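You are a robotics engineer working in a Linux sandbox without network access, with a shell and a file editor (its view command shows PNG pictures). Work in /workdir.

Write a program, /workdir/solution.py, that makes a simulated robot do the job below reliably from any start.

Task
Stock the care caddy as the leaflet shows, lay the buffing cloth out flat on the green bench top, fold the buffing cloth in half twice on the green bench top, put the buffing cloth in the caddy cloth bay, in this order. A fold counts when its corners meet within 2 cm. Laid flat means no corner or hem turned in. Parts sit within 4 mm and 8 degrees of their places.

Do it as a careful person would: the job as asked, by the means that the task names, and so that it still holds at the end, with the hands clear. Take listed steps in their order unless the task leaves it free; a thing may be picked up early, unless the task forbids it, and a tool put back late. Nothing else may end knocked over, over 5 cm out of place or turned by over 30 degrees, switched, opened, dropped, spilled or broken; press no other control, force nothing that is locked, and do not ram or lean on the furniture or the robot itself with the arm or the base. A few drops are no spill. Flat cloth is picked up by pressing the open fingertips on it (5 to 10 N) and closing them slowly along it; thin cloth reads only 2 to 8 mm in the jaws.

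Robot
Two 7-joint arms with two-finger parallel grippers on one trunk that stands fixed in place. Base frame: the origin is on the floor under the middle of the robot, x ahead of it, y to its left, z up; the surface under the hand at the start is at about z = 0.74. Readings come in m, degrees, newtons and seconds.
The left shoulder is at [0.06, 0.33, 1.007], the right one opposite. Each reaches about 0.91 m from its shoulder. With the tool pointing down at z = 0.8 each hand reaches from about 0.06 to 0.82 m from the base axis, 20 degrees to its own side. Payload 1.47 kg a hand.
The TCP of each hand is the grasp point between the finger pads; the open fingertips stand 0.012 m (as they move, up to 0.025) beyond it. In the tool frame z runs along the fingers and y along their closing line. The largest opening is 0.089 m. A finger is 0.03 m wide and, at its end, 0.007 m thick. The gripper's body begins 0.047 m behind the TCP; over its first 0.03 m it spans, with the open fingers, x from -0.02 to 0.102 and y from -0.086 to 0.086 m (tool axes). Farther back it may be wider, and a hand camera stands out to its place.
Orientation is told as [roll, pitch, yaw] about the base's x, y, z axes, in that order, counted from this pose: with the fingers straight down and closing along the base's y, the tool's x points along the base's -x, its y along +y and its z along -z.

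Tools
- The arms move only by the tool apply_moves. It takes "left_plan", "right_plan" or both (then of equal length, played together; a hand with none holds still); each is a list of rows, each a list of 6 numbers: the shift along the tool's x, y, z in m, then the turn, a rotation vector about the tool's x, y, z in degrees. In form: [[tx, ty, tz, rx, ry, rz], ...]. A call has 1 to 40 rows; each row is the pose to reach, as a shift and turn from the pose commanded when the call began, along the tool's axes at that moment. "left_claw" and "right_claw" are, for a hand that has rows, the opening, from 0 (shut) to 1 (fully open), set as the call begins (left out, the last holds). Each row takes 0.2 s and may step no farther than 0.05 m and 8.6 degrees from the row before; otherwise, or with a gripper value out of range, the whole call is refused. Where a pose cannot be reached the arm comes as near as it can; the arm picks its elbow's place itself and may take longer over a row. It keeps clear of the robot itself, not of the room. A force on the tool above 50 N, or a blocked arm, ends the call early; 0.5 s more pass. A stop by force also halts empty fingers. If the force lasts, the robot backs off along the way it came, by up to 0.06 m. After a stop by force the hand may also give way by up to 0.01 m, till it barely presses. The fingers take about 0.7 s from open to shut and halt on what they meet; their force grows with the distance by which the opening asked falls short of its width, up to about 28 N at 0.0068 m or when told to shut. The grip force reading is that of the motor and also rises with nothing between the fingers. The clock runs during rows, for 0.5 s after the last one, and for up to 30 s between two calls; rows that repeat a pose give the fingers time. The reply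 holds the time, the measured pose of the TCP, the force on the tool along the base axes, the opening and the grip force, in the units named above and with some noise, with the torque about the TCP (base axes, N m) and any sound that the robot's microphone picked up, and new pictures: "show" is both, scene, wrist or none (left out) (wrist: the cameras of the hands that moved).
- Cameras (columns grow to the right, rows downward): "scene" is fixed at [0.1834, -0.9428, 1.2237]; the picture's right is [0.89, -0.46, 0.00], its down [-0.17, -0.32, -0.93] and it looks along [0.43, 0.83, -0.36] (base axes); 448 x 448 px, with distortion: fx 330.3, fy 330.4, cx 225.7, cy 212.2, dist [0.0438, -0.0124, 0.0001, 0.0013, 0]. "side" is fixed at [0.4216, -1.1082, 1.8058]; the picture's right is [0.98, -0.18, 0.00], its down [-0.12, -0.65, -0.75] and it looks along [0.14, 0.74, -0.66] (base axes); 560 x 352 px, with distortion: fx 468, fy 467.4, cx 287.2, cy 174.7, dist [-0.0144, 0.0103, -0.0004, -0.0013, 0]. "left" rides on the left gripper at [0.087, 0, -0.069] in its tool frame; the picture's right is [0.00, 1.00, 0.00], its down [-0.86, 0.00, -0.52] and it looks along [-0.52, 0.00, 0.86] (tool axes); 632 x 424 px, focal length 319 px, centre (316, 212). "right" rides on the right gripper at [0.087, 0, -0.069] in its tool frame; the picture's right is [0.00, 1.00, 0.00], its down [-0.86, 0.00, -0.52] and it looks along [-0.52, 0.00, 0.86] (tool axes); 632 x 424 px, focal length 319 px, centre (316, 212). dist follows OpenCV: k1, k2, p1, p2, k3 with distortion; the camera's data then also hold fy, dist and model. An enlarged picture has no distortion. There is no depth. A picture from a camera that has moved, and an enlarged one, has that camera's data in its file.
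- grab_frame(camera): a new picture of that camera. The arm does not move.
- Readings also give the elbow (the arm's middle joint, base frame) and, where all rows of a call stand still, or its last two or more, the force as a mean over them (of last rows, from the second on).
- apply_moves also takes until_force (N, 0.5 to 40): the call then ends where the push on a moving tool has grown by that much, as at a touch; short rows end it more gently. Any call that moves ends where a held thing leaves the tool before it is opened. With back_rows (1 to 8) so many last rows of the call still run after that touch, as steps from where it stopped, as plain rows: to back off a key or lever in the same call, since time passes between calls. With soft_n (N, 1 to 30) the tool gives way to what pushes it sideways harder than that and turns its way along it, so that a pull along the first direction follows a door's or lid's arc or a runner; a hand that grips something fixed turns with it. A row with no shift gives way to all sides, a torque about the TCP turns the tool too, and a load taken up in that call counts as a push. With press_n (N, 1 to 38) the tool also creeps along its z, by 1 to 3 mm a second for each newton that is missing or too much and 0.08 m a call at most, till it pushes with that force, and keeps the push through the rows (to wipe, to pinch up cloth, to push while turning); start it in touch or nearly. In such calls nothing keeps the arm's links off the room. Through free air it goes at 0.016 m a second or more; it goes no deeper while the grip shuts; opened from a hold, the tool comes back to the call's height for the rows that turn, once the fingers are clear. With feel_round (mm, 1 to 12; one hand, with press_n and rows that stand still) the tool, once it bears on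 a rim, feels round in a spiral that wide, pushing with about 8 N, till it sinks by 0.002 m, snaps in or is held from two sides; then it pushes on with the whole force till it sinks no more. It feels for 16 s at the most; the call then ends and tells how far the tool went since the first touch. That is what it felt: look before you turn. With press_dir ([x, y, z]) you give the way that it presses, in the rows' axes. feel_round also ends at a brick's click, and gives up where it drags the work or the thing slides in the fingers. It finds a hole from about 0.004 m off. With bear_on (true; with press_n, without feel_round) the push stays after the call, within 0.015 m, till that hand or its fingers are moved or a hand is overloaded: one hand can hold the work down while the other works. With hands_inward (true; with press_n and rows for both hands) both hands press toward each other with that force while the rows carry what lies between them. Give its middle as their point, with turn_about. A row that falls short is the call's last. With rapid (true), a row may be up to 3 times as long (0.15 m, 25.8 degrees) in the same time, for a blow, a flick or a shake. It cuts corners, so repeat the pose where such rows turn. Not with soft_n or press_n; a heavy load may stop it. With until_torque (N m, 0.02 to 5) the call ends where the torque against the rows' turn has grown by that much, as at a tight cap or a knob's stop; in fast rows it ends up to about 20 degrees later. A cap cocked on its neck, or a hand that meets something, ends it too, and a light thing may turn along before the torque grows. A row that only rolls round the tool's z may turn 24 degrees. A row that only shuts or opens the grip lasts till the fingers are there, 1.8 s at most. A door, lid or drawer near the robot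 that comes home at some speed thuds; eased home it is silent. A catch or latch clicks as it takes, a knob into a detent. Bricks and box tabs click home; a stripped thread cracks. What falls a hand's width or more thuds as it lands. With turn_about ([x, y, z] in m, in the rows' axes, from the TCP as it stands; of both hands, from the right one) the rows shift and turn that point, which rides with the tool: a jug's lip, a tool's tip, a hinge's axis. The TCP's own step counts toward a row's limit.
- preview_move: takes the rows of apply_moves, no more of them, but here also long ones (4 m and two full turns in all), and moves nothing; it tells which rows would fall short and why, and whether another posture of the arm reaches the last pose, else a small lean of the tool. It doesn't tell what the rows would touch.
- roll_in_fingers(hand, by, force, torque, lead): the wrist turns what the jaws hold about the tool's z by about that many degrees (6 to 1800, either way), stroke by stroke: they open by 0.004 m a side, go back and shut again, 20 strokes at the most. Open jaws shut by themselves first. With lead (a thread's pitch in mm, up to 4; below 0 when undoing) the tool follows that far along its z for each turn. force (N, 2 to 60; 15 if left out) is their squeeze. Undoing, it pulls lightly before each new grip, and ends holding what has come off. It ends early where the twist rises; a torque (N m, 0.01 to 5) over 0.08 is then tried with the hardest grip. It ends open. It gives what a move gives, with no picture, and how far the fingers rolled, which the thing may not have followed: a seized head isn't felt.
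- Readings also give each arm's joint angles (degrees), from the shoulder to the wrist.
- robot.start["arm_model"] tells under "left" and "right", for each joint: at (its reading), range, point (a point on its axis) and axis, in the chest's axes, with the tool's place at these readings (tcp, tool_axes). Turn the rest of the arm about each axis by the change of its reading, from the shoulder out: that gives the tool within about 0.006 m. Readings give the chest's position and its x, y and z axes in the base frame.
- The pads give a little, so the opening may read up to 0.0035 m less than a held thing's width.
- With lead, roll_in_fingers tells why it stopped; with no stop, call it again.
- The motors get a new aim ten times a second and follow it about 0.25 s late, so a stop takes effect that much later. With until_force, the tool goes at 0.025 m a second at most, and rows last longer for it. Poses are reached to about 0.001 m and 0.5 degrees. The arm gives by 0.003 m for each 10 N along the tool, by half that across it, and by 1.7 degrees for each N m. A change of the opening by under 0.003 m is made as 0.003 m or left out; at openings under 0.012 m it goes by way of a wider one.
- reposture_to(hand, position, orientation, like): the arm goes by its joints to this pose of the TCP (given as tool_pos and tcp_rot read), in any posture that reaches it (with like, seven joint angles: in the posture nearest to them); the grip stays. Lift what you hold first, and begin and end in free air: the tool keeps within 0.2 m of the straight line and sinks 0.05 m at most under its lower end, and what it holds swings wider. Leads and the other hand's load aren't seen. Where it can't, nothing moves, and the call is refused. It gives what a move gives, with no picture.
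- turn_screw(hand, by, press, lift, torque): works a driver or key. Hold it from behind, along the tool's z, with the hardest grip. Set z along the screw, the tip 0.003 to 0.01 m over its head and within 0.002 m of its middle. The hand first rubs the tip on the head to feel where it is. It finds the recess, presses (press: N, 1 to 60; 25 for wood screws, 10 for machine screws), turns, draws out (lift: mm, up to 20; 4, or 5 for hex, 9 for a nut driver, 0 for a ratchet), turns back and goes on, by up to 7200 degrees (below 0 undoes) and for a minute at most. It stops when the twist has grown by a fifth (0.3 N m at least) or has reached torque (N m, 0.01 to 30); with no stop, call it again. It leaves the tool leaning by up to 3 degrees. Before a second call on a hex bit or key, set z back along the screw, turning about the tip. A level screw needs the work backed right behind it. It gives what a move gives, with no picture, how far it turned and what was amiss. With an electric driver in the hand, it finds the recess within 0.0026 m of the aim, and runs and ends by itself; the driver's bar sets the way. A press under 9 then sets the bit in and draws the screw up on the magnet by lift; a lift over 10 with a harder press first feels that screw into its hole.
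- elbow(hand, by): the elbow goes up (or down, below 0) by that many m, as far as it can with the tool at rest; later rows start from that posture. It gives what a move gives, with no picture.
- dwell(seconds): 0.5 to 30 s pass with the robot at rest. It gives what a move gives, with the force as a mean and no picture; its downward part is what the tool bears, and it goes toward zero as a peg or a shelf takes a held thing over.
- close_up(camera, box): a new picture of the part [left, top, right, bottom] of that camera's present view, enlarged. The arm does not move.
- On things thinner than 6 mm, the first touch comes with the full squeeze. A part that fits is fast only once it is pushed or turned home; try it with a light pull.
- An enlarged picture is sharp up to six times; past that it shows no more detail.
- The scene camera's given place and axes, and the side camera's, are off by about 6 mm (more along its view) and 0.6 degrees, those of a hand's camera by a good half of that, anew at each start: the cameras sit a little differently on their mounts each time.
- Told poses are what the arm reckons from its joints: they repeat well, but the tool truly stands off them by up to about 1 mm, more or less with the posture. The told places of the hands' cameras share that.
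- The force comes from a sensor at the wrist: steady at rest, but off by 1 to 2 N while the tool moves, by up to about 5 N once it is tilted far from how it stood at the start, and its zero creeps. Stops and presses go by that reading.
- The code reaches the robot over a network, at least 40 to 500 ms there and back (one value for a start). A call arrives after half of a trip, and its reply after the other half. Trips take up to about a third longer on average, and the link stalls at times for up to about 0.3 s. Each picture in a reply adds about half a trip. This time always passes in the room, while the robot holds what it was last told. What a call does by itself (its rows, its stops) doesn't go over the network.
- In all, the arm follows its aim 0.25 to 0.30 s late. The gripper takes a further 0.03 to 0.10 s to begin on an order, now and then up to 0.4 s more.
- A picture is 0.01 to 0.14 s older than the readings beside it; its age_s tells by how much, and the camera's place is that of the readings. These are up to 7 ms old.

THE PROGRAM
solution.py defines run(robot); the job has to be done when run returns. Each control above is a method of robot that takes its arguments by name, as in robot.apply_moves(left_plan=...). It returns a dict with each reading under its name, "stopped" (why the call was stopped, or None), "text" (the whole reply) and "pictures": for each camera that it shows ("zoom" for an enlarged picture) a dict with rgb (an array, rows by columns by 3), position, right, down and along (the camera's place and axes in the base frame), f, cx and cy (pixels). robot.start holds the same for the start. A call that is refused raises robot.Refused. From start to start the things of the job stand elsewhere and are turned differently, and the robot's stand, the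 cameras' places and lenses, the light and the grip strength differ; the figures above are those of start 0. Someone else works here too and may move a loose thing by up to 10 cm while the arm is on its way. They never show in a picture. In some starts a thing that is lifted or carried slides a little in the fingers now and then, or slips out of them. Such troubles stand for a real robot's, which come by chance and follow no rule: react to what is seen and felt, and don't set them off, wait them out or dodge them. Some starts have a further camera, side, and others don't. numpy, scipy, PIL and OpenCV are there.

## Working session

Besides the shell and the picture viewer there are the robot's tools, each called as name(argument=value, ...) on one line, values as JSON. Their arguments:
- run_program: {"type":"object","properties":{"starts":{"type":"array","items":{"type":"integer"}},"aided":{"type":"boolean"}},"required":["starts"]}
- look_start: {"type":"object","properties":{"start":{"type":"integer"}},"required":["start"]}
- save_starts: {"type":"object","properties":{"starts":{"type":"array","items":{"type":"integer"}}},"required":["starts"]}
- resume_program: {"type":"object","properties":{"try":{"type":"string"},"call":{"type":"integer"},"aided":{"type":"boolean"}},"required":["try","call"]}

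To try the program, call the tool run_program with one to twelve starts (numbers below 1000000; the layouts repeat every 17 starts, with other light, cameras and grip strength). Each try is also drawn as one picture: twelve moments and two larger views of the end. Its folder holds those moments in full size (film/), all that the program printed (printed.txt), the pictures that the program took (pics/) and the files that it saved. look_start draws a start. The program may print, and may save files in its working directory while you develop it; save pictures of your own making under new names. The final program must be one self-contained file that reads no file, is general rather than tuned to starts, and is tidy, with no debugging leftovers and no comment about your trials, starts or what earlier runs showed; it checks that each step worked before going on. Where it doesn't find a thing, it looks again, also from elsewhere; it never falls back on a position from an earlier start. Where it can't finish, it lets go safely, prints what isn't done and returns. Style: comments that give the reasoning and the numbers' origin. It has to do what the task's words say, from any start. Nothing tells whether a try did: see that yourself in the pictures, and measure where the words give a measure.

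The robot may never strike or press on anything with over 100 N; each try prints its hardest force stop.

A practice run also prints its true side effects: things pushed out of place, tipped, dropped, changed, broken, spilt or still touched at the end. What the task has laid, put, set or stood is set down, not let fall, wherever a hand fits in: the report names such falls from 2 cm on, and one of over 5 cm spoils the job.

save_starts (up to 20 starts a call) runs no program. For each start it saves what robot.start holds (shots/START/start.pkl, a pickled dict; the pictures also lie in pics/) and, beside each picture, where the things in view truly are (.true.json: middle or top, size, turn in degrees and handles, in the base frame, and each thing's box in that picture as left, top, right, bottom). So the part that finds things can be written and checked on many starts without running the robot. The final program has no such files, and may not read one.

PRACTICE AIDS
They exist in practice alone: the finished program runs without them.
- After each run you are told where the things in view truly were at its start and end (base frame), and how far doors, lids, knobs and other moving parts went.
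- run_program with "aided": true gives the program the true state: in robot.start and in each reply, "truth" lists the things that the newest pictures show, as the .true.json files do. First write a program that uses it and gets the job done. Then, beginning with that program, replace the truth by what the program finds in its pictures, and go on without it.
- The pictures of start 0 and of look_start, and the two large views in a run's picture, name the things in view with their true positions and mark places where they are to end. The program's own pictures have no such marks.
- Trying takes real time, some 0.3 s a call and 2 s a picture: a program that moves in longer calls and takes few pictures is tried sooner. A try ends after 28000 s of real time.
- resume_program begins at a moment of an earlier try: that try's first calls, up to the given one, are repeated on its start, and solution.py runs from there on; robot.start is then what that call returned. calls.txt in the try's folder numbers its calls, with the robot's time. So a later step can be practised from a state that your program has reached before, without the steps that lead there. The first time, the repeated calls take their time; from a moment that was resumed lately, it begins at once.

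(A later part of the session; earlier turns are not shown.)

```bash
cd /workdir && sed -n 188,325p dev/g_cloth.py
```

```text
                self.rig.grip(empty, opening, rows=5, press_n=self.PRESS)
            self.debug("shut", self.holding)
        if self.held():
            return True
        self.rig.grip(self.holding, self.BITE, rows=4, press_n=3)
        self.lift_off()
        return False

    def held(self, hands=None):
        return all(self.rig.opening(hand) > self.PLEAT for hand in hands or self.holding)

    def carry(self, paths, step=0.02):
        """Move the hands that hold the cloth. Where it slips from one, they go on all the same:
        every path ends with the cloth on the bench, well back from the edge."""
        for _ in range(3):
            if not self.rig.prepare(paths):
                raise Failed("the arms have no clear way with the cloth")
            stopped = self.rig.play(paths, step=step)["stopped"]
            self.debug("carried", list(paths))
            if not stopped:
                return
            if self.held():
                break
            paths = {hand: path[-2:] for hand, path in paths.items()}
        raise Failed("an arm was stopped with the cloth")

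    def unroll(self, paths):
        """Open a little, and go on to the paths' last poses: the finger that trails pushes the pleat over."""
        self.debug("laid", self.holding)
        self.rig.grip(self.holding, 0.02, rows=2)
        self.rig.play({hand: path[-1:] for hand, path in paths.items()}, step=0.01, anyway=True)
        self.lift_off()

    def lift_off(self):
        rig, hands, self.holding = self.rig, self.holding, []
        self.debug("open", hands)
        paths = {}
        for hand in hands:
            # A wrist at full stretch cannot rise; leaning the fingers outward brings it nearer.
            pos, rot = rig.pose(hand)
            lean = np.clip(np.radians(55) - rig.joints()[hand][3], 0, 0.2)
            paths[hand] = [(pos + 0.05 * UP, turn(unit(np.cross(pos - rig.chain[hand].shoulder, UP)), lean) @ rot)]
        rig.play(paths, step=0.02, anyway=True)
        self.debug("up", hands)

    def set_down(self):
        """After a move that broke off: lower what the hands still hold, and let it go."""
        rig = self.rig
        for hand in self.holding:
            pos, rot = rig.pose(hand)
            path = {hand: [fingertips(at((max(pos[0], self.near + 0.03), pos[1]), self.bench.caddy.height(pos) + 0.02), rot)]}
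            if path[hand][0][0][2] < pos[2] and rig.prepare(path):
                rig.play(path, step=0.02, until_force=8)
        if self.holding:
            rig.grip(self.holding, self.BITE, rows=2)
            self.lift_off()

    def fingertip(self, hand):
        pos, rot = self.rig.pose(hand)
        return pos + tip_length(0.01) * rot[:, 2]

    # -- laying it out flat -----------------------------------------------------------
    def pairs(self, outline):
        """Pairs of tips, one for the left hand and one for the right, the most promising first, each with how like a
        whole hem it looks. Else two far apart do: hung between them, the cloth opens and shows more corners."""
        rated, openness = [], min(outline.area / SIDE ** 2, 0.95)
        for a, b in itertools.permutations(outline.tips(), 2):
            way, length = unit(b.point - a.point), np.linalg.norm(b.point - a.point)
            if way[1] > 0.15 or length < 0.16:
                continue
            angles = np.degrees(np.arccos(np.clip([a.inward @ way, -b.inward @ way], -1, 1)))
            angles *= np.sign(cross2(way, np.array([a.inward, b.inward]))) * np.sign(cross2(way, outline.centre - a.point))
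            across = cross2(way, outline.points - a.point[:2])
            beyond = min(across.max(), -across.min())       # a hem has all of the cloth on one side
            hem = np.exp(-(max(abs(length - 0.28) - 0.02, 0) / 0.03) ** 2 - (((angles - 45) / 40) ** 2).sum() - (beyond / 0.05) ** 2)
            rating = (0.1 + a.merit) * (0.1 + b.merit) * (hem + 0.3 * (1 - openness) ** 2 * min(length / SIDE, 1) ** 3)
            tries = sum(max(np.linalg.norm(a.point - p), np.linalg.norm(b.point - q)) < 0.06 for p, q in self.spent)
            rated.append((rating * 0.4 ** tries * (1 - 0.3 * way[1]), a, b, hem))
        return [pair for _, *pair in sorted(rated, key=lambda r: -r[0])]

    def lay_points(self, pinches, way, back, travel):
        """Where the fingertips go that pinch at these points. Side by side they lift the cloth till it hangs free,
        and trail it along `way` into its place, or so far `back` of that. A `travel` as long as what hangs lands it taut."""
        left, right = pinches
        hanging = SIDE - self.BITE      # the rest is in the jaws
        start = at((self.near + back + (0 if way[0] > 0 else travel + 0.06), self.right + 0.015), BENCH + hanging + 0.028)
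        end = start + travel * way
        stages = [start, at(start + 0.005 * way, BENCH + hanging + 0.01), at(end, BENCH + max(hanging - travel, 0) + 0.035),
                  at(end, BENCH + 0.016), at(end + self.variant("on", 0.075) * way, BENCH + 0.009)]
        span = np.linalg.norm(right - left) * heading(90)
        shift = start + span / 2 - (left + right) / 2
        return {hand: [point, at(point + 0.25 * shift, BENCH + 0.12)] + [stage + side * span for stage in stages]
                for hand, point, side in zip(HANDS, pinches, (1, 0))}

    def lay_plan(self, outline, tips, askew, *course):
        """A plan for laying the cloth by these tips, or None. Pleats that run along the line between the hands let
        it hang as a plain sheet; the more they are `askew` to it, the more they turn its sides in."""
        line = bearing(tips[1].point - tips[0].point)
        # An own corner tells how its hem runs.
        twists = [(tip.merit > 0.3) * np.clip(wrap(bearing(tip.inward) - line - 45, 90), -30, 30) for tip in tips]
        closings = [line + np.copysign(90 - askew, wrap(bearing(tip.inward) - line, 180)) + twist for tip, twist in zip(tips, twists)]
        pinches = [outline.bite(tip.point, closing, self.BITE) for tip, closing in zip(tips, closings)]
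        if any(point is None for point in pinches):
            return None
        points = self.lay_points([at(point, BENCH) for point in pinches], *course)
        close = np.linalg.norm(pinches[1] - pinches[0]) < 0.215 and askew == 0      # upright, the wrists need that much
        routes = {}
        for hand, closing, twist, partner in zip(HANDS[::-1], closings[::-1], twists[::-1], (line + 180, line)):
            lean = {"partner": partner + twist, "least": 10} if close else {}
            routes[hand] = self.routes(hand, points[hand], closing, wrap(-90 - line) - twist, **lean)
            if not routes[hand]:
                return None
        return self.plan(routes)

    def lay_out(self, outline):
        """Take the cloth in both hands, draw it taut and lay it down. False if no pair of tips is in reach.
        A hem is carried over the rest. Any other pair goes away from the robot: what trails
        is most likely to come out whole, and so lies in easy reach."""
        for a, b, hem in self.pairs(outline)[:12]:
            far = hem > 0.1 and cross2(b.point - a.point, outline.centre - a.point) < 0
            for askew, (back, travel) in itertools.product((0, 45, 90), ((0, 0.25), (0, 0.22), (0.02, 0.2), (0.03, 0.16))):
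                plan = self.lay_plan(outline, (a, b), askew, heading(180 * far), back, travel)
                if plan is not None:
                    self.debug("chose", [], a.point, b.point, (a.merit, b.merit, hem), (askew / 1e3, (1 - 2 * far) / 1e3, travel, 0))
                    # Where it lies double, a light pinch may get the top layer alone, and the rest falls open.
                    press = self.LIGHT if outline.area < 0.6 * SIDE ** 2 else self.PRESS
                    self.press_on(*plan, press=press)
                    if self.shut(press=press):
                        self.stretch_and_lay(plan[0])
                    else:
                        self.spent.append((a.point, b.point))
                    return True
        return False

    def stretch_and_lay(self, paths):
        """Lift the cloth; the left hand draws it taut, as far as the wall lets it; then both lay it down."""
        rig, (pos, rot) = self.rig, paths["left"][3]
        self.spot, self.spent, self.wiped = self.middle, [], []
```

```bash
cd /workdir && cat dev/f_cloth.py && cat dev/d_bench.py
```

```text
# ---------------------------------------------------------------------------
# The cloth as seen from above
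# ---------------------------------------------------------------------------
SIDE = 0.294        # the cloth is a square of this side (measured in pictures)


def cross2(a, b):
    return a[..., 0] * b[..., 1] - a[..., 1] * b[..., 0]


class Tip:
    """A point that sticks out of the outline. `inward` halves its angle, and
    `merit` is near 1 for one of the cloth's own corners that lies flat and alone."""

    def __init__(self, point, inward, angle, merit):
        self.point, self.inward, self.angle, self.merit = point, inward, angle, merit


class Outline:
    """The cloth's outline on the level z: `points` run round it 1 mm apart, counter-clockwise."""

    CELL = 0.001

    def __init__(self, view, pixels, mask, z):
        self.view, self.pixels, self.z = view, pixels, z
        self.sight = cv2.erode(mask, np.ones((5, 5)), borderValue=0)
        rim = max(cv2.findContours(pixels, cv2.RETR_EXTERNAL, cv2.CHAIN_APPROX_NONE)[0], key=len)[:, 0]
        self.whole = view.sample(self.sight, rim).min() > 0.5
        points = ndimage.gaussian_filter1d(view.onto(rim, z)[:, :2], 1.0, axis=0, mode="wrap")
        self.area = cross2(points, np.roll(points, -1, 0)).sum() / 2
        points, self.area = points[::1 if self.area > 0 else -1], abs(self.area)
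        closed = np.vstack([points, points[:1]])
        run = np.r_[0, np.cumsum(np.linalg.norm(np.diff(closed, axis=0), axis=1))]
        steps = np.arange(0, run[-1], self.CELL)
        self.points = np.stack([np.interp(steps, run, closed[:, i]) for i in (0, 1)], 1)
        self.middle = at((self.points.min(0) + self.points.max(0)) / 2, z)
        moments = cv2.moments(self.points.astype(np.float32) * 1000)
        self.centre = np.array([moments["m10"] / moments["m00"] / 1000, moments["m01"] / moments["m00"] / 1000, z])

    @staticmethod
    def paint(view, mask, wood):
        """The cloth's pixels, or None. Its rounded edges shine pale, so the orange is grown by a little
        into whatever is redder than green. The caddy's `wood` has the same hue, but not half the colour."""
        red, green, blue = cv2.split(view.smooth)
        orange = (view.hue > 14) & (view.hue < 40) & (view.saturation > 0.52) & (mask > 0.5)
        pure = orange & (view.saturation > 0.8) & (red - blue > 0.9)
        if not pure.any():
            return None
        orange &= ~wood | ((view.saturation > 0.7) & (red - blue > 0.55 * np.median((red - blue)[pure])))
        orange = cv2.morphologyEx(orange.astype(np.uint8), cv2.MORPH_OPEN, np.ones((3, 3)))
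        reach = 2 * int(view.f / 110) + 1
        pixels = orange | (cv2.dilate(orange, np.ones((reach, reach))) & (red > 1.1 * green) & (mask > 0.5) & ~wood)
        count, labels, stats, _ = cv2.connectedComponentsWithStats(pixels)
        if count < 2 or stats[1:, cv2.CC_STAT_AREA].max() < (view.f / 15) ** 2:
            return None
        return ndimage.binary_fill_holes(labels == 1 + np.argmax(stats[1:, cv2.CC_STAT_AREA])).astype(np.uint8)

    def covers(self, points):
        return self.view.sample(self.pixels.astype(np.float32), self.view.project(points))

    def bite(self, point, closing, opening):
        """The place nearest to the point where fingers that close along that heading
        stand wholly on the cloth (they are 7 mm thick and 30 mm wide); or None."""
        along, across = (opening / 2 + 0.011) * heading(closing), heading(closing + 90)
        probes = np.array([a * along + b * across for a, b in
                           ((1, 0.005), (1, -0.005), (-1, 0.005), (-1, -0.005), (0, 0.015), (0, -0.015))])
        places = at(point, self.z) + level_grid((-0.07, -0.07), (0.07, 0.07), 0.0015, 0).reshape(-1, 3)
        places = places[self.covers(places[:, None] + probes).min(1) > 0.5]
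        return places[np.argmin(np.linalg.norm(places - point, axis=1))] if len(places) else None

    def creased(self, point, radius=0.018):
        """The share of the cloth round this point that is a hem or crease lying over other cloth. There
        the brightness changes by over 3 % in a millimetre; on smooth cloth by half that at most."""
        patch = self.view.project(point + level_grid((-radius,) * 2, (radius,) * 2, 0.0005, 0))
        bright = cv2.GaussianBlur(self.view.sample(self.view.log, patch)[..., :2].mean(2), (0, 0), 1.4)
        inner = cv2.erode(self.view.sample(self.pixels, patch), cv2.getStructuringElement(cv2.MORPH_ELLIPSE, (13, 13)))
        return ((np.hypot(*np.gradient(bright)) > 0.015) * inner).sum() / max(inner.sum(), 400)

    def seams(self):
        """The points (0.7 mm apart) where a hem or a ridge shows within the outline. A hem is a line of 1 to 2 mm
        that is a few per cent darker or paler; summed over 20 mm, it stands well out of the grain."""
        cell = 0.0007
        grid = level_grid(self.points.min(0), self.points.max(0), cell, self.z)
        pixels = self.view.project(grid)
        inside = self.view.sample(self.pixels * self.sight, pixels) > 0.99
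        depth = cv2.distanceTransform(np.pad(inside, 1).astype(np.uint8), cv2.DIST_L2, 3)[1:-1, 1:-1] * cell
        bright = self.view.sample(self.view.log, pixels)[..., :2].mean(2)
        inner = (depth > 0.003).astype(np.float32)
        fine, coarse = (cv2.GaussianBlur(bright * inner, (0, 0), s) / (cv2.GaussianBlur(inner, (0, 0), s) + 1e-6) for s in (1, 3))
        normals = np.array([heading(angle) for angle in range(0, 180, 12)])
        offsets, lines = np.indices((31, 31)).transpose(1, 2, 0) - 15, []
        for normal in normals[:, :2]:
            kernel = np.exp(-(offsets @ normal) ** 2 / 1.2 - cross2(offsets, normal) ** 2 / 128)
            lines.append(np.abs(cv2.filter2D((fine - coarse) * inner, -1, kernel / kernel.sum())))
        strength = np.max(lines, 0) * (depth > 0.006)
        grain = np.median(strength[depth > 0.006])
        labels, count = ndimage.label(strength > 2.1 * grain, np.ones((3, 3)))
        found = np.r_[False, ndimage.maximum(strength, labels, np.arange(1, count + 1)) > 3.2 * grain][labels]
        return grid[found]

    def flaps(self):
        """Where a hem may lie turned in, the likeliest first: near each corner and the middle of each side, a point
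        0.018 m within the seams there (room for two fingertips), and the heading outward across them."""
        seams, flaps = self.seams(), []
        corners = np.c_[cv2.boxPoints(cv2.minAreaRect(self.points.astype(np.float32))), np.full(4, self.z)]
        for site, radius in [(c, 0.1) for c in corners] + [(m, 0.075) for m in (corners + np.roll(corners, 1, 0)) / 2]:
            near = seams[np.linalg.norm(seams - site, axis=1) < radius]
            if len(near) > 200:
                middle = near.mean(0)
                along, way = np.linalg.svd(near - middle, full_matrices=False)[2][:2]
                way *= np.sign(way @ (middle - self.centre))
                lane = near[np.abs((near - middle) @ along) < 0.018] - middle
                if len(lane):
                    flaps.append((len(near) * radius ** 3, middle + (np.percentile(lane @ way, 3) - 0.018) * way, bearing(way)))
        return [flap for _, *flap in sorted(flaps, key=lambda f: -f[0])]

    def tips(self):
        """Every bulge of the outline. An own corner has straight hems that meet sharply at a
        right angle, and no crease close by; where a fold ends, the outline is rounded."""
        points, count = self.points, len(self.points)
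        back, ahead = np.roll(points, 9, 0) - points, np.roll(points, -9, 0) - points
        angles = np.degrees(np.arctan2(cross2(ahead, back), (ahead * back).sum(1))) % 360
        sharpest = (angles == ndimage.minimum_filter1d(angles, 17, mode="wrap")) & (angles < 152)
        tips = []
        clear = self.view.sample(self.sight, self.view.project(np.c_[points, np.full(count, self.z)])) > 0.99
        for i in np.flatnonzero(sharpest & ndimage.minimum_filter1d(clear, 21, mode="wrap")):
            ways, feet, bends = [], [], []
            for sense in (1, -1):
                hem = points[(i + sense * np.arange(3, 20)) % count]
                _, spread, axes = np.linalg.svd(hem - hem.mean(0))
                ways.append(axes[0] * np.sign(axes[0] @ (hem[-1] - hem[0])))
                feet.append(hem.mean(0))
                bends.append(spread[1] / np.sqrt(len(hem)))
            angle = np.degrees(np.arctan2(cross2(*ways), ways[0] @ ways[1])) % 360
            inward = at(turn(UP, np.radians(angle / 2))[:2, :2] @ ways[0], 0)
            meet = feet[0] + ways[0] * cross2(feet[1] - feet[0], ways[1]) / max(cross2(*ways), 0.2)
            blunt = np.linalg.norm(points - meet, axis=1).min()
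            creased = self.creased(at(points[i], self.z) + 0.018 * inward)
            merit = np.exp(-((angle - 90) / 25) ** 2 - (max(blunt - 0.0012, 0) / 0.0015) ** 2
                           - (max(bends) / 0.0008) ** 2 - (creased / 0.15) ** 2)
            tip = Tip(at(meet if blunt < 0.003 else points[i], self.z), inward, angle, merit)
            tip.info = blunt, max(bends), creased
            tips.append(tip)
        return tips

    def middles(self):
        """The middles of the quadrangle's sides; each lies before the corner of the same number."""
        corners = self.quadrangle()[0]
        return (corners + np.roll(corners, 1, 0)) / 2

    def quadrangle(self):
        """The four corners of the quadrangle that follows the outline best, in its
        order, and how far from it the outline strays at most."""
        hull = cv2.convexHull(self.points.astype(np.float32))
        corners = cv2.boxPoints(cv2.minAreaRect(hull)).astype(float)
        corners = corners[::1 if cross2(corners[1] - corners[0], corners[2] - corners[1]) > 0 else -1]
        for _ in range(3):
            ways = np.array([unit(b - a) for a, b in zip(corners, np.roll(corners, -1, 0))])
            nearest = np.argmin(np.abs(cross2(ways, self.points[:, None] - corners)), 1)
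            if np.bincount(nearest, minlength=4).min() < 20:
                return np.c_[corners, np.full(4, self.z)], 1.0
            lines = [cv2.fitLine(self.points[nearest == k].astype(np.float32) * 1000, cv2.DIST_HUBER, 0, 0.01, 0.01)[:, 0]
                     for k in range(4)]
            corners = np.array([a[2:] + a[:2] * cross2(b[2:] - a[2:], b[:2]) / cross2(a[:2], b[:2])
                                for a, b in zip(np.roll(lines, 1, 0), lines)], float) / 1000
        ways = np.array([unit(b - a) for a, b in zip(corners, np.roll(corners, -1, 0))])
        stray = np.abs(cross2(ways, self.points[:, None] - corners)).min(1).max()
        missing = np.linalg.norm(self.points[:, None] - corners, axis=2).min(0).max()
        return np.c_[corners, np.full(4, self.z)], max(stray, missing)


# ---------------------------------------------------------------------------
# What is known of the room, and getting about in it
# ---------------------------------------------------------------------------
HOVER = 0.90        # TCP height at which the fingertips clear the tallest bottle by 0.02 m


class Bench:
    """Looks round, keeps track of the things, and takes the hands from place to place."""

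    def __init__(self, robot):
        self.rig = Rig(robot)
        self.steps = leaflet_steps()
        self.parts = sum(self.steps, [])
        self.caddy = self.leaflet = self.front = self.heap = None
        self.views = [hand_view(self.rig, hand, robot.start) for hand in HANDS]
        self.map_room()

    # -- the room ---------------------------------------------------------------
    def map_room(self):
        """The bench's edges, the leaflet and the caddy, from the pictures so far."""
        front, left = green_edges(self.views)
        self.front = self.front if front is None else front
        if left is not None:
            self.rig.wall_y = left - 0.012      # the edge is good to that much
        self.leaflet = Leaflet.find(self.views)
        self.rig.obstacles = [] if self.leaflet is None else Leaflet.blocks(self.leaflet)
        self.caddy = self.caddy or Caddy.find(self.views)

    def get_ready(self):
        """The hands start with joint 7 near its end, where the elbows would swing out. The left elbow has
        to pass the upright to get to its place; with the hand high and well out, that swings it least."""
        rig = self.rig
        rig.play({"left": [(at((0.48, rig.pose("left")[0][1]), 1.07), attitude(150))],
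                  "right": [(rig.pose("right")[0], attitude(-120))]})
        for hand in HANDS:
            rig.swing_elbow(hand)

    def look_round(self):
        """Get the arms ready, find the caddy and measure the cameras' mounts on it."""
        rig = self.rig
        self.get_ready()
        if rig.wall_y is None:
            self.views.append(self.look_from("left", [(rig.pose("left")[0], attitude(90))]))
            self.map_room()
        self.park("left")
        for spot in ((0.55, -0.15), (0.55, 0.1), (0.5, -0.4)):
            if self.caddy is None:
                self.views.append(self.overview("right", spot, 0.42))
                self.map_room()
        if self.caddy is None:
            raise Failed("the caddy is not to be seen")
        self.calibrate()
        self.views.append(self.overview("right", self.caddy.point((-0.10, 0.06), BENCH), 0.42))
        self.map_room()
        for part in self.parts:
            best = 0.0
            for view in self.views[::-1]:
                pose, value = part.find(view, self.mask(view, part), self.floor()) if best < 0.6 else (None, 0)
                if pose is not None and value > best:
                    part.pose, best = pose, value

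    def calibrate(self):
        """Pockets leave 1 mm of play and the camera's place is told to 3.5 mm only.
        Seen from three sides, the caddy's edges give both its pose and that error."""
        centre = self.caddy.point((0, -0.08), HOVER + 0.01)
        azimuth = bearing(centre - self.rig.chain["right"].shoulder)
        views = [self.look_from("right", [self.leant("right", centre - back * heading(yaw), attitude(yaw))
                                          for back in (0.0, 0.03, -0.03, 0.06)])
                 for yaw in azimuth + np.array([290, 180, 70])]
        self.caddy = Caddy.find(views, self.caddy.pose[:2])
        if self.caddy is None:
            raise Failed("the caddy is not to be seen")
        self.caddy.fit(views)
        self.rig.mount["right"] = self.caddy.fit(views, mount=np.zeros(6))
        self.views[HANDS.index("right")].seat(self.rig.mount["right"])
        self.views += views

    # -- getting about ----------------------------------------------------------
    def leant(self, hand, pos, rot):
        """The pose, with the fingers leant outward (or, close by, inward) as
        far as the arm's reach needs; or None."""
        outward = at(pos - self.rig.chain[hand].shoulder, 0)
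        for lean in np.radians([0, 10, 20, 30]) * np.sign(np.linalg.norm(outward) - 0.45):
            pose = pos, turn(np.cross(unit(outward), UP), lean) @ rot
            if self.rig.fits(hand, [pose]):
                return pose
        return None

    def travel(self, hand, pose, **options):
        """Go to a pose above the things on the bench; if the straight way is barred,
        by way of a point where the arm and the wrist are in the middle of their ranges."""
        rig, shoulder = self.rig, self.rig.chain[hand].shoulder
        pos, rot = rig.pose(hand)
        if pos[2] < HOVER - 0.05:
            path = {hand: [self.leant(hand, at(pos, HOVER), rot) or (at(pos, HOVER), rot)]}
            rig.prepare(path)
            rig.play(path, anyway=True)

        def via(end, height):
            azimuth = bearing(end[0] - shoulder)
            point = at(shoulder + 0.42 * heading(azimuth), max(end[0][2], height))
            point[1] = min(point[1], (rig.wall_y or 1) - 0.2)
            return point, attitude(azimuth + 180)

        for _ in range(3):
            usual = rig.swing_elbow(hand, tolerance=25 if hand == "right" else 60)
            start = rig.pose(hand)
            paths = [[pose]] + [[via(end, height) for end in ends] + [pose]
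                                for height in (0.98, 1.12) for ends in ([pose], [start], [start, pose])]
            path = next((path for path in paths if usual and rig.prepare({hand: path})), None)
            if path is not None or not rig.fits(hand, [pose]):
                break
            # Boxed in at the edge of its range: toward that middle there is always more room.
            print("   BOXED", hand)
            middle = via(start, 1.1)[0], attitude(bearing(-start[1][:, 0]))
            rig.go(hand, *between(start, middle, 0.5, 0)[:2], step=0.015, degrees=4, anyway=True)
        reply = rig.play({hand: path or [pose]}, **options)
        if reply["stopped"] or np.linalg.norm(rig.pose(hand)[0] - pose[0]) > 0.01:
            raise Failed(f"the {hand} hand did not get to {np.round(pose[0], 3)}")

    def park(self, hand):
        """Out of the other hand's way and sight."""
        y = min(0.48, (self.rig.wall_y or 0.45) - 0.11) if hand == "left" else -0.3
        pos = np.array([0.38, y, 1.0])
        if np.linalg.norm(self.rig.pose(hand)[0] - pos) > 0.02:
            self.travel(hand, (pos, attitude(180)), grip=0.03)

    def look_from(self, hand, poses):
        """A picture from the first of these poses that the arm can take."""
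        for pose in poses:
            if pose is not None and self.rig.fits(hand, [pose]):
                self.travel(hand, pose, hold=1)
                return hand_view(self.rig, hand)
        raise Failed(f"the {hand} hand cannot get its camera there")

    def overview(self, hand, spot, height, yaws=(180, 150, 210, 120, 240), lean=18):
        """A picture from `height` above the bench, nearly straight down on the spot."""
        poses = []
        for back in (0.0, 0.05, 0.1, 0.15):
            for yaw in yaws:
                rot = attitude(yaw, lean, yaw + 180)
                eye = at(spot, BENCH + height) - (back, 0, 0)
                poses.append((eye - rot @ CAMERA_AT, rot))
        return self.look_from(hand, poses)

    # -- the things -------------------------------------------------------------
    def floor(self, near=None, radius=0.0):
        """Points 4 mm apart where a loose part can be: on the bench, on the caddy or in its bay."""
        points = level_grid(*REACHED, 0.004, BENCH).reshape(-1, 3)
        if near is not None:
            points = points[np.linalg.norm(points[:, :2] - near[:2], axis=1) < radius]
        # The bench goes on 0.02 m in front of its green top.
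        keep = ((points[:, 0] > (self.front or 0) - 0.015) & (points[:, 1] < (self.rig.wall_y or 1))
                & (np.abs(points[:, 1] - self.caddy.pose[1] - 0.1) < 0.5))
        for block in self.rig.obstacles:
            keep &= block.distance(points) > 0.006
        points[:, 2] = self.caddy.height(points)
        return points[keep]

    def mask(self, view, but=None):
        """The picture without the leaflet, and without the parts that stand in front of `but`."""
        def away(part):
            return np.inf if part is None or part.pose is None else np.linalg.norm((part.pose[0] - view.pos)[:2])

        bodies = [block.points() for block in self.rig.obstacles]
        if but is not None and but.shape.main == "grey" and self.front is not None:
            # The room's floor, seen past the bench's front, is grey too.
            bodies.append(level_grid((self.front - 0.62, -1), (self.front, 1), 0.04, BENCH).reshape(-1, 3))
        for part in self.parts:
            if away(part) < away(but):
                bodies += part.shape.bodies(*part.pose)
        return view.without(bodies, margin=2)

    def note_parts(self, view, parts, fallen=False):
        """Update these parts' poses from a picture; gives those that it shows."""
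        shown = []
        for part in parts:
            mask, found = self.mask(view, part), (None, 0)
            if part.pose is not None:
                middle = part.block().centre
                found = part.find(view, mask, self.floor(middle, 0.012), not part.upright())
            if found[0] is None:
                found = max((part.find(view, mask, self.floor(), f) for f in {False, fallen}), key=lambda r: r[1])
            if found[0] is not None:
                part.pose, part.sure = found
                shown.append(part)
        return shown

    def hunt(self, part, last=None):
        """Look for a part, standing or fallen, from one place after another."""
        last = last if part.pose is None else part.pose[0]
        part.pose = None
        spots = [self.caddy.point(xy, BENCH) for xy in ((-0.15, -0.08), (-0.1, 0.25), (0.05, -0.15))]
        for yaws in ((180, 150, 210), (100, 120, 80), (270, 250, 290)):
            for spot in ([] if last is None else [last + 0.09 * heading(yaws[0] + 180)]) + spots:
                try:
                    view = self.overview("right", spot, 0.34, yaws, lean=8)
                except Failed:
                    continue
                self.note_parts(view, [p for p in self.parts if p is not part and not p.seated])
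                if self.note_parts(view, [part], fallen=True):
                    return
        raise Failed(f"the {part.name} is not to be seen")

    def clearance(self, points, poses, but=None):
        """The least distance of these points, taken to each of the poses, from the
        other things. The caddy and the bench count 0.01 m more: nothing there tips over."""
        points = np.vstack([pos + points @ rot.T for pos, rot in poses])
        blocks = self.rig.obstacles + [p.block() for p in self.parts if p is not but and p.pose is not None]
        firm = min(self.caddy.distance(points).min(), points[:, 2].min() - BENCH)
        return min([block.distance(points).min() for block in blocks] + [firm + 0.01 * (firm > 0.001)])

    def free_spots(self, part):
        """A few places on the green top, near the part, that are well clear of everything else."""
        points = level_grid((self.front + 0.05, self.caddy.pose[1] - 0.2),
                            (self.caddy.pose[0] + 0.05, self.caddy.pose[1] + 0.35), 0.02, BENCH).reshape(-1, 3)
        blocks = self.rig.obstacles + [p.block() for p in self.parts if p is not part and p.pose is not None]
        room = np.min([block.distance(points) for block in blocks + [self.caddy]], 0)
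        merit = np.minimum(room, 0.07) - 0.1 * np.linalg.norm(points - part.pose[0], axis=1)
        spots = []
        for point in points[np.argsort(-merit)]:
            if len(spots) < 4 and all(np.linalg.norm(point - spot) > 0.05 for spot in spots):
                spots.append(point)
        return spots

    def recheck_caddy(self, view):
        """Fit the caddy's pose afresh to a close picture. False, with the caddy
        found anew, if it is not where it was."""
        filled, mask = [p.key for p in self.parts if p.seated], self.mask(view)
        fresh = Caddy(self.caddy.pose)
        fresh.fit([view], [mask], filled)
        if fresh.misfit > 0.6:
            fresh = Caddy.find([view], self.caddy.pose[:2]) or fresh
            fresh.fit([view], [mask], filled)
        moved = np.linalg.norm((fresh.pose - self.caddy.pose) * (1, 1, 0.1))
        self.misfit = fresh.misfit
        if fresh.misfit < 0.6:
            self.caddy = fresh
            for part in self.parts:
                part.pose = part.seat(fresh) if part.seated else part.pose
        return moved < 0.004 or fresh.misfit > 0.6

    def check_caddy(self):
        """Look whether someone has moved the caddy; if so, look again where it is now."""
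        self.park("left")
        for _ in range(3):
            if self.recheck_caddy(self.overview("right", self.caddy.point((0, 0), BENCH), 0.38)):
                return

    def shows_seated(self, view, part):
        """Whether the part's edges above the rim are where they are when it stands in its pocket."""
        seat, mask = part.seat(self.caddy), self.mask(view, part)
        pose, agreed = part.refine(view, mask, seat, 0.004, part.depth + 0.001)
        likeness = part.shape.likeness(view, pose[0][None], pose[1], mask, part.depth + 0.001)[0]
        print('     seat',part.key,(pose[0]-seat[0])*1e3,round(agreed,2),round(likeness,2))
        return agreed > 0.4 and likeness > 0.2 and np.linalg.norm(pose[0] - seat[0]) < 0.0025
```

```bash
cd /workdir && cat dev/a_motion.py && cat dev/t_plan.py
```

```text
import itertools

import cv2
import numpy as np
from scipy import ndimage, optimize
from scipy.spatial.distance import cdist
from scipy.spatial.transform import Rotation

HANDS = ("left", "right")
OTHER = {"left": "right", "right": "left"}
UP = np.array([0.0, 0.0, 1.0])
BENCH = 0.74                                # height of the bench top, as given

# ---------------------------------------------------------------------------
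# The hand, from the robot's description
# ---------------------------------------------------------------------------
FINGERS_DOWN = np.diag([-1.0, 1.0, -1.0])   # tool axes at roll = pitch = yaw = 0
FULL_OPENING = 0.089
CAMERA_AT = np.array([0.087, 0.0, -0.069])  # in the tool's frame


class Failed(Exception):
    """A step could not be done; the text says which."""


def tip_length(opening):
    """How far the fingertips stand beyond the TCP. They swing on links, from
    0.012 m when open to 0.025 m (the values between: touched on the bench)."""
    return float(np.interp(opening, [0.0, 0.022, 0.044, 0.067, 0.089],
                           [0.0242, 0.025, 0.0237, 0.0195, 0.012]))


def hand_boxes(opening):
    """The hand as boxes (two corners each, tool frame), measured in pictures
    of one hand taken by the other. The first ten are the fingers and their links."""
    tip, pad = tip_length(opening), opening / 2
    finger = [(0.0, 0.008, 0.008), (0.008, 0.040, 0.014), (0.040, 0.052, 0.024),
              (0.052, 0.064, 0.033), (0.064, 0.095, 0.044)]     # from and to (behind the tip), thickness
    boxes = [[(-0.016, side * pad, tip - end), (0.016, side * (pad + thick), tip - start)]
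             for side in (1, -1) for start, end, thick in finger]
    boxes += [[(-0.024, -0.053, -0.100), (0.030, 0.053, -0.047)],     # body
              [(-0.038, -0.053, -0.190), (0.038, 0.053, -0.100)],
              [(-0.058, -0.016, -0.122), (-0.030, 0.016, -0.080)],    # box on its back
              [(0.030, -0.006, -0.130), (0.075, 0.006, -0.090)],      # the camera and its stalk
              [(0.073, -0.016, -0.100), (0.112, 0.016, -0.063)]]
    return np.array(boxes)


def box_points(box, spacing):
    """Points on a box's faces, corners included, at most `spacing` apart."""
    counts = np.ceil(np.abs(box[1] - box[0]) / spacing).astype(int) + 1
    index = np.indices(counts).reshape(3, -1).T
    index = index[((index == 0) | (index == counts - 1)).any(1)]
    return box[0] + index / (counts - 1) * (box[1] - box[0])


def hand_points(opening, spacing=0.011):
    return np.vstack([box_points(box, spacing) for box in hand_boxes(opening)])


class Block:
    """An obstacle: a box whose upright edges are rounded by `radius`, so also a cylinder."""

    def __init__(self, centre, axes, half, radius=0.0):
        self.centre, self.axes, self.half, self.radius = centre, axes, np.array(half), radius

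    def points(self):
        return self.centre + box_points(np.array([-self.half, self.half]), 0.05) @ self.axes.T

    def distance(self, points):
        beyond = np.maximum(np.abs((points - self.centre) @ self.axes) - self.half, 0)
        sideways = np.maximum(np.hypot(beyond[..., 0], beyond[..., 1]) - self.radius, 0)
        return np.hypot(sideways, beyond[..., 2])


def turn(axis, angle):
    """Rotation matrix about a unit axis, angle in radians (Rodrigues)."""
    x, y, z = axis
    cross = np.array([[0, -z, y], [z, 0, -x], [-y, x, 0]])
    return np.eye(3) + np.sin(angle) * cross + (1 - np.cos(angle)) * cross @ cross


def rotvec(matrix):
    return Rotation.from_matrix(matrix).as_rotvec()


def heading(degrees):
    """Level unit vector at that angle from the base's x."""
    return np.array([np.cos(np.radians(degrees)), np.sin(np.radians(degrees)), 0.0])


def bearing(vector):
    return float(np.degrees(np.arctan2(vector[1], vector[0])))


def wrap(degrees, period=360.0):
    return (degrees + period / 2) % period - period / 2


def unit(vector):
    return np.asarray(vector, float) / max(np.linalg.norm(vector), 1e-9)


def at(xy, z):
    return np.array([xy[0], xy[1], z], float)


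def attitude(yaw, lean=0.0, toward=0.0):
    """Tool axes: fingers down, turned by yaw, then leant so that the tips
    swing by `lean` degrees toward the heading `toward`."""
    return (turn(np.cross(heading(toward), UP), np.radians(lean))
            @ turn(UP, np.radians(yaw)) @ FINGERS_DOWN)


# ---------------------------------------------------------------------------
# Kinematics. The robot does not keep its arms off the room, so every path is
# first played through on this model.
# ---------------------------------------------------------------------------
class Chain:
    """One arm, built from robot.start["arm_model"]."""

    HAND = hand_points(0.06, spacing=0.035)

    def __init__(self, model, chest):
        self.zero = np.radians(model["at"])
        self.limits = np.radians(model["range"])
        self.points = np.array(model["point"]) + chest
        self.axes = np.array([unit(a) for a in model["axis"]])
        self.tcp = np.array(model["tcp"]) + chest
        self.tool = np.array(model["tool_axes"]).T
        self.shoulder = self.points[0]

    def forward(self, q):
        """TCP, tool axes, and each joint's point and axis at the angles q."""
        rot, shift = np.eye(3), np.zeros(3)
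        points, axes = np.empty((7, 3)), np.empty((7, 3))
        for i in range(7):
            points[i] = rot @ self.points[i] + shift
            axes[i] = rot @ self.axes[i]
            rot = rot @ turn(self.axes[i], q[i] - self.zero[i])
            shift = points[i] - rot @ self.points[i]
        return rot @ self.tcp + shift, rot @ self.tool, points, axes

    @staticmethod
    def swivel(points):
        """Angle of the elbow about the line shoulder-wrist; 0 is on top, and
        it grows toward the robot's left."""
        line = unit(points[4] - points[0])
        left = unit(np.cross(UP, line))
        elbow = points[3] - points[0]
        return np.arctan2(elbow @ left, elbow @ np.cross(line, left))

    def solve(self, q, pos, rot, swivel=None, rounds=8):
        """Joint angles for a pose by least-norm steps from q, which is how
        the robot itself picks its elbow. None if the pose is not reached."""
        q = np.array(q, float)
        for _ in range(rounds):
            p, r, points, axes = self.forward(q)
            error = np.r_[pos - p, rotvec(rot @ r.T)]
            jac = np.vstack([np.cross(axes, p - points).T, axes.T])
            if swivel is not None:
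                now = self.swivel(points)
                slope = [(self.swivel(self.forward(q + 1e-4 * e)[2]) - now) / 1e-4
                         for e in np.eye(7)]
                jac = np.vstack([jac, 0.2 * np.array(slope)])
                error = np.r_[error, 0.2 * (swivel - now)]
            if np.abs(error).max() < 3e-4:
                return q
            step = jac.T @ np.linalg.solve(jac @ jac.T + 1e-5 * np.eye(len(error)), error)
            q += step * min(1.0, 0.4 / np.abs(step).max())
        return None

    def posture(self, pos, rot, swivel, like=None):
        """Joint angles with the elbow above, swung by `swivel` (radians). The shoulder's three
        joints can put it there in two ways; the one is taken that is nearer to the angles `like`."""
        azimuth = np.radians(bearing(pos - self.shoulder))
        sense = self.axes[0][2]        # the left arm counts its odd joints the other way
        side = np.sign(swivel)
        seed = np.array([sense * (azimuth + 1.3 * side), 0.5 * abs(side),
                         -sense * 1.3 * side, 1.9, 0.0, 1.2, 0.0])
        r = self.forward(seed)[1]
        seed[6] = sense * np.arctan2(rot[:, 0] @ r[:, 1], rot[:, 0] @ r[:, 0])
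        q = self.solve(seed, pos, rot, swivel, rounds=40)
        if q is None:
            return None
        twins = np.array([q, np.r_[q[0] + np.pi, -q[1], q[2] + np.pi, q[3:]]])
        twins[:, 0::2] = wrap(twins[:, 0::2], 2 * np.pi)
        if like is None or np.argmin(np.abs(twins - like)[:, :3].sum(1)) == 0:
            return twins[0]
        return self.solve(twins[1], pos, rot, swivel)

    def spheres(self, q):
        """Centres and radii of spheres round the links and on the hand. The
        housings at the elbow stand 0.115 m out to one side, those at the wrist 0.08 m."""
        p, r, points, axes = self.forward(q)
        elbow, wrist = points[3], points[4]
        housing = elbow + 0.07 * axes[3]
        arm = [elbow, housing, points[2], 0.6 * housing + 0.4 * wrist, 0.3 * elbow + 0.7 * wrist,
               wrist + 0.035 * axes[5], wrist - 0.035 * axes[5], points[6]]
        return (np.vstack([arm, p - 0.21 * r[:, 2], p + self.HAND @ r.T]),
                np.r_[np.full(9, 0.048), np.zeros(len(self.HAND))])


def between(start, goal, share, spin):
    """The pose part of the way from start to goal. `spin` adds whole turns
    about the fingers' axis, to go round the way that joint 7 has room for."""
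    (p0, r0), (p1, r1) = start, goal
    axis = np.cross(r0[:, 2], r1[:, 2])
    swing = np.arctan2(np.linalg.norm(axis), r0[:, 2] @ r1[:, 2])
    axis = unit(axis)
    rest = (turn(axis, swing) @ r0).T @ r1
    twist = np.arctan2(rest[1, 0], rest[0, 0]) + 2 * np.pi * spin
    return (p0 + share * (p1 - p0), turn(axis, share * swing) @ r0 @ turn(UP, share * twist),
            np.degrees(np.hypot(swing, twist)))


class Rig:
    """The robot, moved by poses in the base frame."""

    # Swivels of the elbows to choose from, the usual one first. The left elbow leans inward, away
    # from the wall, and so far that the upper arm does not pass the upright, where it could flip.
    SWIVELS = {"left": np.radians([-30, -45, -60, -15, -75, 20, 40]), "right": np.radians([0, -25, -50, 20])}
    # Room kept to the joints' ends (degrees): near them the robot swings its elbow.
    MARGIN = np.radians([[12, 12, 12, 22, 12, 12, 35], [12, 12, 12, 10, 12, 12, 35]])

    def __init__(self, robot):
        self.robot = robot
        self.now = robot.start
        chest = np.array(robot.start["chest position"])
        self.chain = {h: Chain(robot.start["arm_model"][h], chest) for h in HANDS}
        self.mount = {h: np.zeros(6) for h in HANDS}   # the cameras' errors, once measured
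        self.light = {}                                # the green top's colour in each
        self.wall_y = None
        self.obstacles = []      # Blocks that the whole arm keeps off

    def call(self, name, **args):
        reply = getattr(self.robot, name)(**args)
        if "left_tool_pos" in reply:
            self.now = reply
        return reply

    def pose(self, hand):
        rot = Rotation.from_euler("xyz", self.now[hand + "_tcp_rot"], degrees=True)
        return np.array(self.now[hand + "_tool_pos"]), rot.as_matrix() @ FINGERS_DOWN

    def joints(self):
        return {h: np.radians(self.now[h + "_joint angles"]) for h in HANDS}

    def opening(self, hand):
        return self.now[hand + "_gripper_width"]

    # -- planning -------------------------------------------------------------
    def room(self, joints, hands):
        """The least distance of these arms from the wall, the obstacles and the other arm. The
        robot itself halts where a link comes within 0.03 m of the other arm, so that much is taken off."""
        spheres = {h: self.chain[h].spheres(joints[h]) for h in HANDS}
        (left, left_radii), (right, right_radii) = spheres.values()
        link = (left_radii[:, None] + right_radii) > 0
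        least = (cdist(left, right) - left_radii[:, None] - right_radii - np.where(link, 0.035, 0.012)).min()
        for centres, radii in (spheres[h] for h in hands):
            if self.wall_y is not None:
                least = min(least, (self.wall_y - centres[:, 1] - radii).min())
            for block in self.obstacles:
                least = min(least, (block.distance(centres) - radii).min())
        return least

    def slack(self, joints, hands):
        """The least room that any joint has beyond its margin (radians). An upper arm that
        comes upright with the elbow bent sideways can flip over, so that counts as an end too."""
        least = np.inf
        for q, limits in ((joints[h], self.chain[h].limits) for h in hands):
            upright = max(abs(q[1]) - np.radians(15), 0.6 - abs(np.sin(q[2])))
            least = min(least, upright, (np.array([q - limits[:, 0], limits[:, 1] - q]) - self.MARGIN).min())
        return least

    def follow(self, joints, rows, lenient=False):
        """Joint angles after the hands' rows, or None if an arm falls short or comes
        too near a joint's end or an obstacle (unless it is leaving). What was planned
        is done leniently, as an elbow is never quite where the plan had it."""
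        slack = min(self.slack(joints, rows) - 0.03, 0) - 0.12 * lenient
        room = min(self.room(joints, rows) - 0.004, 0.008) - 0.004 * lenient
        joints = dict(joints)
        for poses in zip(*rows.values()):
            for hand, pose in zip(rows, poses):
                joints[hand] = self.chain[hand].solve(joints[hand], *pose)
                if joints[hand] is None:
                    return None
            if self.slack(joints, rows) < slack or self.room(joints, rows) < room:
                return None
        return joints

    def way(self, paths, joints=None, lenient=False):
        """The whole turns about the fingers (see `between`) with which the hands get along
        their paths, and the joint angles then; None for both if they can't."""
        joints = joints or self.joints()
        starts = {h: self.chain[h].forward(joints[h])[:2] for h in paths}
        for turns in itertools.product((0, 1, -1), repeat=len(paths)):
            spins = dict(zip(paths, turns))
            end = self.follow(joints, self.rows(starts, paths, 0.05, 12.0, spins), lenient)
            if end is not None:
                return spins, end
        return None, None

    def postures(self, poses, choices=None, room=0.012):
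        """One after another, the joint angles that put these hands at their poses with that much room."""
        found = {h: {} for h in poses}
        orders = itertools.product(*(range(len(self.SWIVELS[h][:choices])) for h in poses))
        for order in sorted(orders, key=sum):
            joints = self.joints()
            for hand, i in zip(poses, order):
                if i not in found[hand]:
                    usual = found[hand].get(0)
                    q = self.chain[hand].posture(*poses[hand], self.SWIVELS[hand][i], usual)
                    # The elbow has to get there from its usual place without the upper arm passing the upright.
                    found[hand][i] = None if i and q is not None and q[1] * usual[1] < 0 and abs(usual[1]) > 0.26 else q
                joints[hand] = found[hand][i]
                if found[hand].get(0) is None:      # out of reach, whatever the elbow does
                    return
            if all(q is not None for q in joints.values()):
                if self.slack(joints, poses) >= 0 and self.room(joints, poses) >= room:
                    yield joints

    def rehearsals(self, paths, choices=None, room=0.012):
        """One after another, the joint angles at the paths' first poses from which the hands get through the rest."""
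        starts = {h: path[0] for h, path in paths.items()}
        rows = self.rows(starts, {h: path[1:] for h, path in paths.items()}, 0.06, 15.0)
        return (joints for joints in self.postures(starts, choices, room) if self.follow(joints, rows) is not None)

    def rehearse(self, paths, choices=None):
        return next(self.rehearsals(paths, choices), None)

    def fits(self, hand, poses):
        """Whether the hand, in its usual posture, can go through these poses."""
        return self.rehearse({hand: poses}, choices=1) is not None

    @staticmethod
    def rows(starts, paths, step, degrees, spins=None):
        """The hands' paths, cut alike into rows of at most step and degrees."""
        here = dict(starts)
        rows = {h: [] for h in paths}
        for i in range(len(next(iter(paths.values())))):
            spin = {h: spins[h] if spins and i == 0 else 0 for h in paths}
            count = max(max(np.linalg.norm(paths[h][i][0] - here[h][0]) / step,
                            between(here[h], paths[h][i], 0, spin[h])[2] / degrees) for h in paths)
            count = max(1, int(np.ceil(count)))
            for h in paths:
                rows[h] += [between(here[h], paths[h][i], k / count, spin[h])[:2]
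                            for k in range(1, count + 1)]
                here[h] = paths[h][i]
        return rows

    # -- moving ---------------------------------------------------------------
    def play(self, paths, step=0.04, degrees=8.0, hold=0, grip=None, anyway=False, **options):
        """Move the hands together through their lists of (position, axes).
        `anyway` is for short moves that must not be refused, such as letting go and lifting off."""
        spins = self.way(paths)[0] or self.way(paths, lenient=True)[0]
        if spins is None and not anyway:
            raise Failed(f"there is no clear way for the {' and '.join(paths)} arm")
        starts = {h: self.pose(h) for h in paths}
        rows = {h: r + r[-1:] * hold for h, r in self.rows(starts, paths, step, degrees, spins).items()}
        for first in range(0, len(next(iter(rows.values()))), 40):
            for h in paths:
                pos, rot = starts[h]
                part = rows[h][first:first + 40]
                options[h + "_plan"] = [np.r_[(p - pos) @ rot, np.degrees(rotvec(rot.T @ r))].tolist()
                                        for p, r in part]
                if grip is not None:
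                    options[h + "_claw"] = float(np.clip(grip / FULL_OPENING, 0, 1))
                starts[h] = part[-1]
            reply = self.call("apply_moves", **options)
            if reply["stopped"]:
                break
        return reply

    def go(self, hand, pos, rot=None, **options):
        rot = self.pose(hand)[1] if rot is None else rot
        return self.play({hand: [(np.asarray(pos, float), rot)]}, **options)

    def grip(self, hands, opening, rows=1, **options):
        """Set the opening (m) with the arms at rest."""
        for h in [hands] if isinstance(hands, str) else hands:
            options[h + "_plan"] = [[0.0] * 6] * rows
            options[h + "_claw"] = float(np.clip(opening / FULL_OPENING, 0, 1))
        return self.call("apply_moves", **options)

    def swing_elbow(self, hand, goal=None, tolerance=8.0):
        """Bring the elbow to where it is at the joint angles `goal`, or to its usual place. The robot goes there
        by its joints; in steps of 25 degrees that leaves the tool where it is. But from a posture of another kind
        the tool swings wide, which is only done high above the things: False if it is not done for that reason."""
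        chain, (pos, rot), joints = self.chain[hand], self.pose(hand), self.joints()
        now = chain.swivel(chain.forward(joints[hand])[2])
        swivel = self.SWIVELS[hand][0] if goal is None else chain.swivel(chain.forward(goal)[2])
        last = chain.posture(pos, rot, swivel, goal)
        if last is None or np.abs(last - joints[hand]).max() < np.radians(tolerance):
            return True
        if self.slack({**joints, hand: last}, [hand]) < -0.2 or self.room({**joints, hand: last}, [hand]) < 0:
            return True
        steps = [joints[hand]]
        for value in np.linspace(now, swivel, int(np.ceil(abs(swivel - now) / np.radians(25))) + 1)[1:-1]:
            q = chain.solve(steps[-1], pos, rot, value, rounds=30)
            if q is not None and self.slack({hand: q}, [hand]) > -0.15:
                steps.append(q)
        steps.append(last)
        for passed in (np.linspace(a, b, 9) for a, b in zip(steps, steps[1:])):
            swept = np.array([chain.spheres(q)[0][-len(chain.HAND):] for q in passed])
            room = min(self.room({**joints, hand: q}, [hand]) for q in passed)
            if np.abs(swept - swept[0]).max() > 0.03 and (swept[..., 2].min() < BENCH + 0.14 or room < -0.03):
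                return False
        try:
            for q in steps[1:]:
                self.call("reposture_to", hand=hand, position=pos.tolist(),
                          orientation=list(self.now[hand + "_tcp_rot"]), like=np.degrees(q).tolist())
        except self.robot.Refused:
            pass        # nothing has moved then, and the next move is checked from where the elbow is
        return True

    def prepare(self, paths):
        """Swing the elbows, if need be, so that the hands get along these paths. False if they can't."""
        if self.way(paths)[0] is not None:
            return True
        room = min(self.room(self.joints(), paths) - 0.004, 0.012)
        for joints in itertools.islice(self.rehearsals({h: [self.pose(h)] + p for h, p in paths.items()}, room=room), 3):
            for hand in paths:
                self.swing_elbow(hand, joints[hand], 2.0)
            if self.way(paths)[0] is not None:
                return True
        return self.way(paths, lenient=True)[0] is not None
import os
exec(open('/workdir/dev/fake.py').read())
Cloth.variant=lambda s,k,d:d
def dbg(s,tag,hands,*a):
    if tag in('chose','fold','away','wipe','again'): print(' ',*[(np.array(x)*1e3).round().astype(int).tolist() for x in (a if tag=='wipe' else a[-1:])],end='')
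    if tag=='stretched': print(' span%.2f'%(s.rig.pose('left')[0][1]-s.rig.pose('right')[0][1]),end='')
    if tag in('shut','scoop','laid'): print('  ',*[f"{h[0]}:yaw{bearing(-s.rig.pose(h)[1][:,0])%360:.0f} ln{np.degrees(np.arccos(-s.rig.pose(h)[1][2,2])):.0f} sw{np.degrees(Chain.swivel(s.rig.chain[h].forward(s.rig.joints()[h])[2])):.0f}" for h in hands],end='')
Cloth.debug=dbg
def mk(poly,only=None):
    c=np.mean(poly,0); R=attitude(180); v=View(dict(rgb=np.full((600,600,3),100,np.uint8),f=600,cx=300,cy=300,position=at(c,1.24),right=[0,-1,0],down=[-1,0,0],along=[0,0,-1]))
    px=np.zeros((600,600),np.uint8); cv2.fillPoly(px,[v.project(np.array([at(p,BENCH) for p in poly])).round().astype(np.int32)],1)
    o=Outline(v,px,v.free,BENCH+0.002); T=o.tips()
    if only is not None: T=[t for t in T if min(np.linalg.norm(t.point-poly[i]) for i in only)<0.02]
    o.tips=lambda:T; return o
_prep=Rig.prepare
def prep(g,paths):
    x=_prep(g,paths)
    if len(paths)==2 and not x:
        J=g.joints(); print('prep',x,round(g.room(J,paths),4),[np.degrees(q).round() for q in J.values()])
        rows=g.rows({h:g.pose(h) for h in paths},paths,0.05,12.)
        for ps in zip(*rows.values()):
            J=dict(J,**{h:g.chain[h].solve(J[h],*p) for h,p in zip(rows,ps)})
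            if any(q is None for q in J.values()): print('unreach',ps); break
            print('   ',[(p[0]*1000).round() for p in ps],[round(np.degrees(Chain.swivel(g.chain[h].forward(J[h])[2]))) for h in J],round(g.slack(J,rows),2),round(g.room(J,rows),4),np.degrees(J['left']).round())
    return x
Rig.prepare=prep; Bench.recheck_caddy=lambda s,v:True; hand_view0=hand_view
def hand_view(rig,hand,reply=None): return hand_view0(rig,hand,reply) if reply else None
for n in map(int,sys.argv[1:]):
    r,b,g=setup(n); c=Cloth(b); print('\nstart',n,round(c.front,3),round(c.right,3),b.leaflet,end='')
    def look():
        b.park('left'); P=c.viewpoint(c.spot); b.travel('right',P); print(' view',(P[0]+P[1]@CAMERA_AT-c.spot)[:2].round(2),end='')
    def step(name,f):
        t=time.time(); t1=r.t; k=r.rep; print('\n ',name,end='')
        try: look(); x=f()
        except Failed as e: print(' FAILED',e,end=''); c.holding=[]
        else: print(' ->',x,end='')
        print(f' cpu{time.time()-t:.1f} sim{r.t-t1:.0f} rep{r.rep-k}',end='')
    h=at(r.T['buffing cloth']['centre'],BENCH); m=c.middle; S=SIDE/2
    H=[h+(0.03,0.12,0),h+(-0.06,0.02,0),h+(-0.02,-0.1,0),h+(0.06,-0.02,0)]
    if 'F' not in os.environ: step('trail',lambda:c.trail(mk(H)))
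    C=[m+(-S,S,0),m+(-S,-S,0),m+(S,-S,0),m+(S,S,0)]
    for nm,only in (('near',(0,1)),('far',(2,3)))*('F' not in os.environ): step(nm,lambda:c.lay_out(mk(C,only)))
    def rect(t,w,a,b): u=np.cross(w,UP); return [t+i*a/2*w+j*b/2*u for i,j in ((1,1),(1,-1),(-1,-1),(-1,1))]
    def wp(fl):
        o=mk(C); o.flaps=lambda:fl; c.wiped=[]; return c.wipe(o)
    if 'F' not in os.environ:
        step('wipefar',lambda:wp([(m+(S-0.08,s*(S-0.04),0),0) for s in (1,-1)]))
        step('wipenear',lambda:wp([(m+(-S+0.06,s*(S-0.04),0),180) for s in (1,-1)]))
        for i in range(4): step('wipec%d'%i,lambda:wp([(m+0.72*(C[i]-m),bearing(C[i]-m))]))
    c.folds=0; step('fold1',lambda:c.fold_first(mk(C)))
    if c.folds==1: step('fold2',lambda:c.fold_again(mk(rect(c.spot,heading(0),S,SIDE))))
    if c.folds==2: step('bay',lambda:c.put_away(mk(rect(c.spot,heading(0),S,S))))
```

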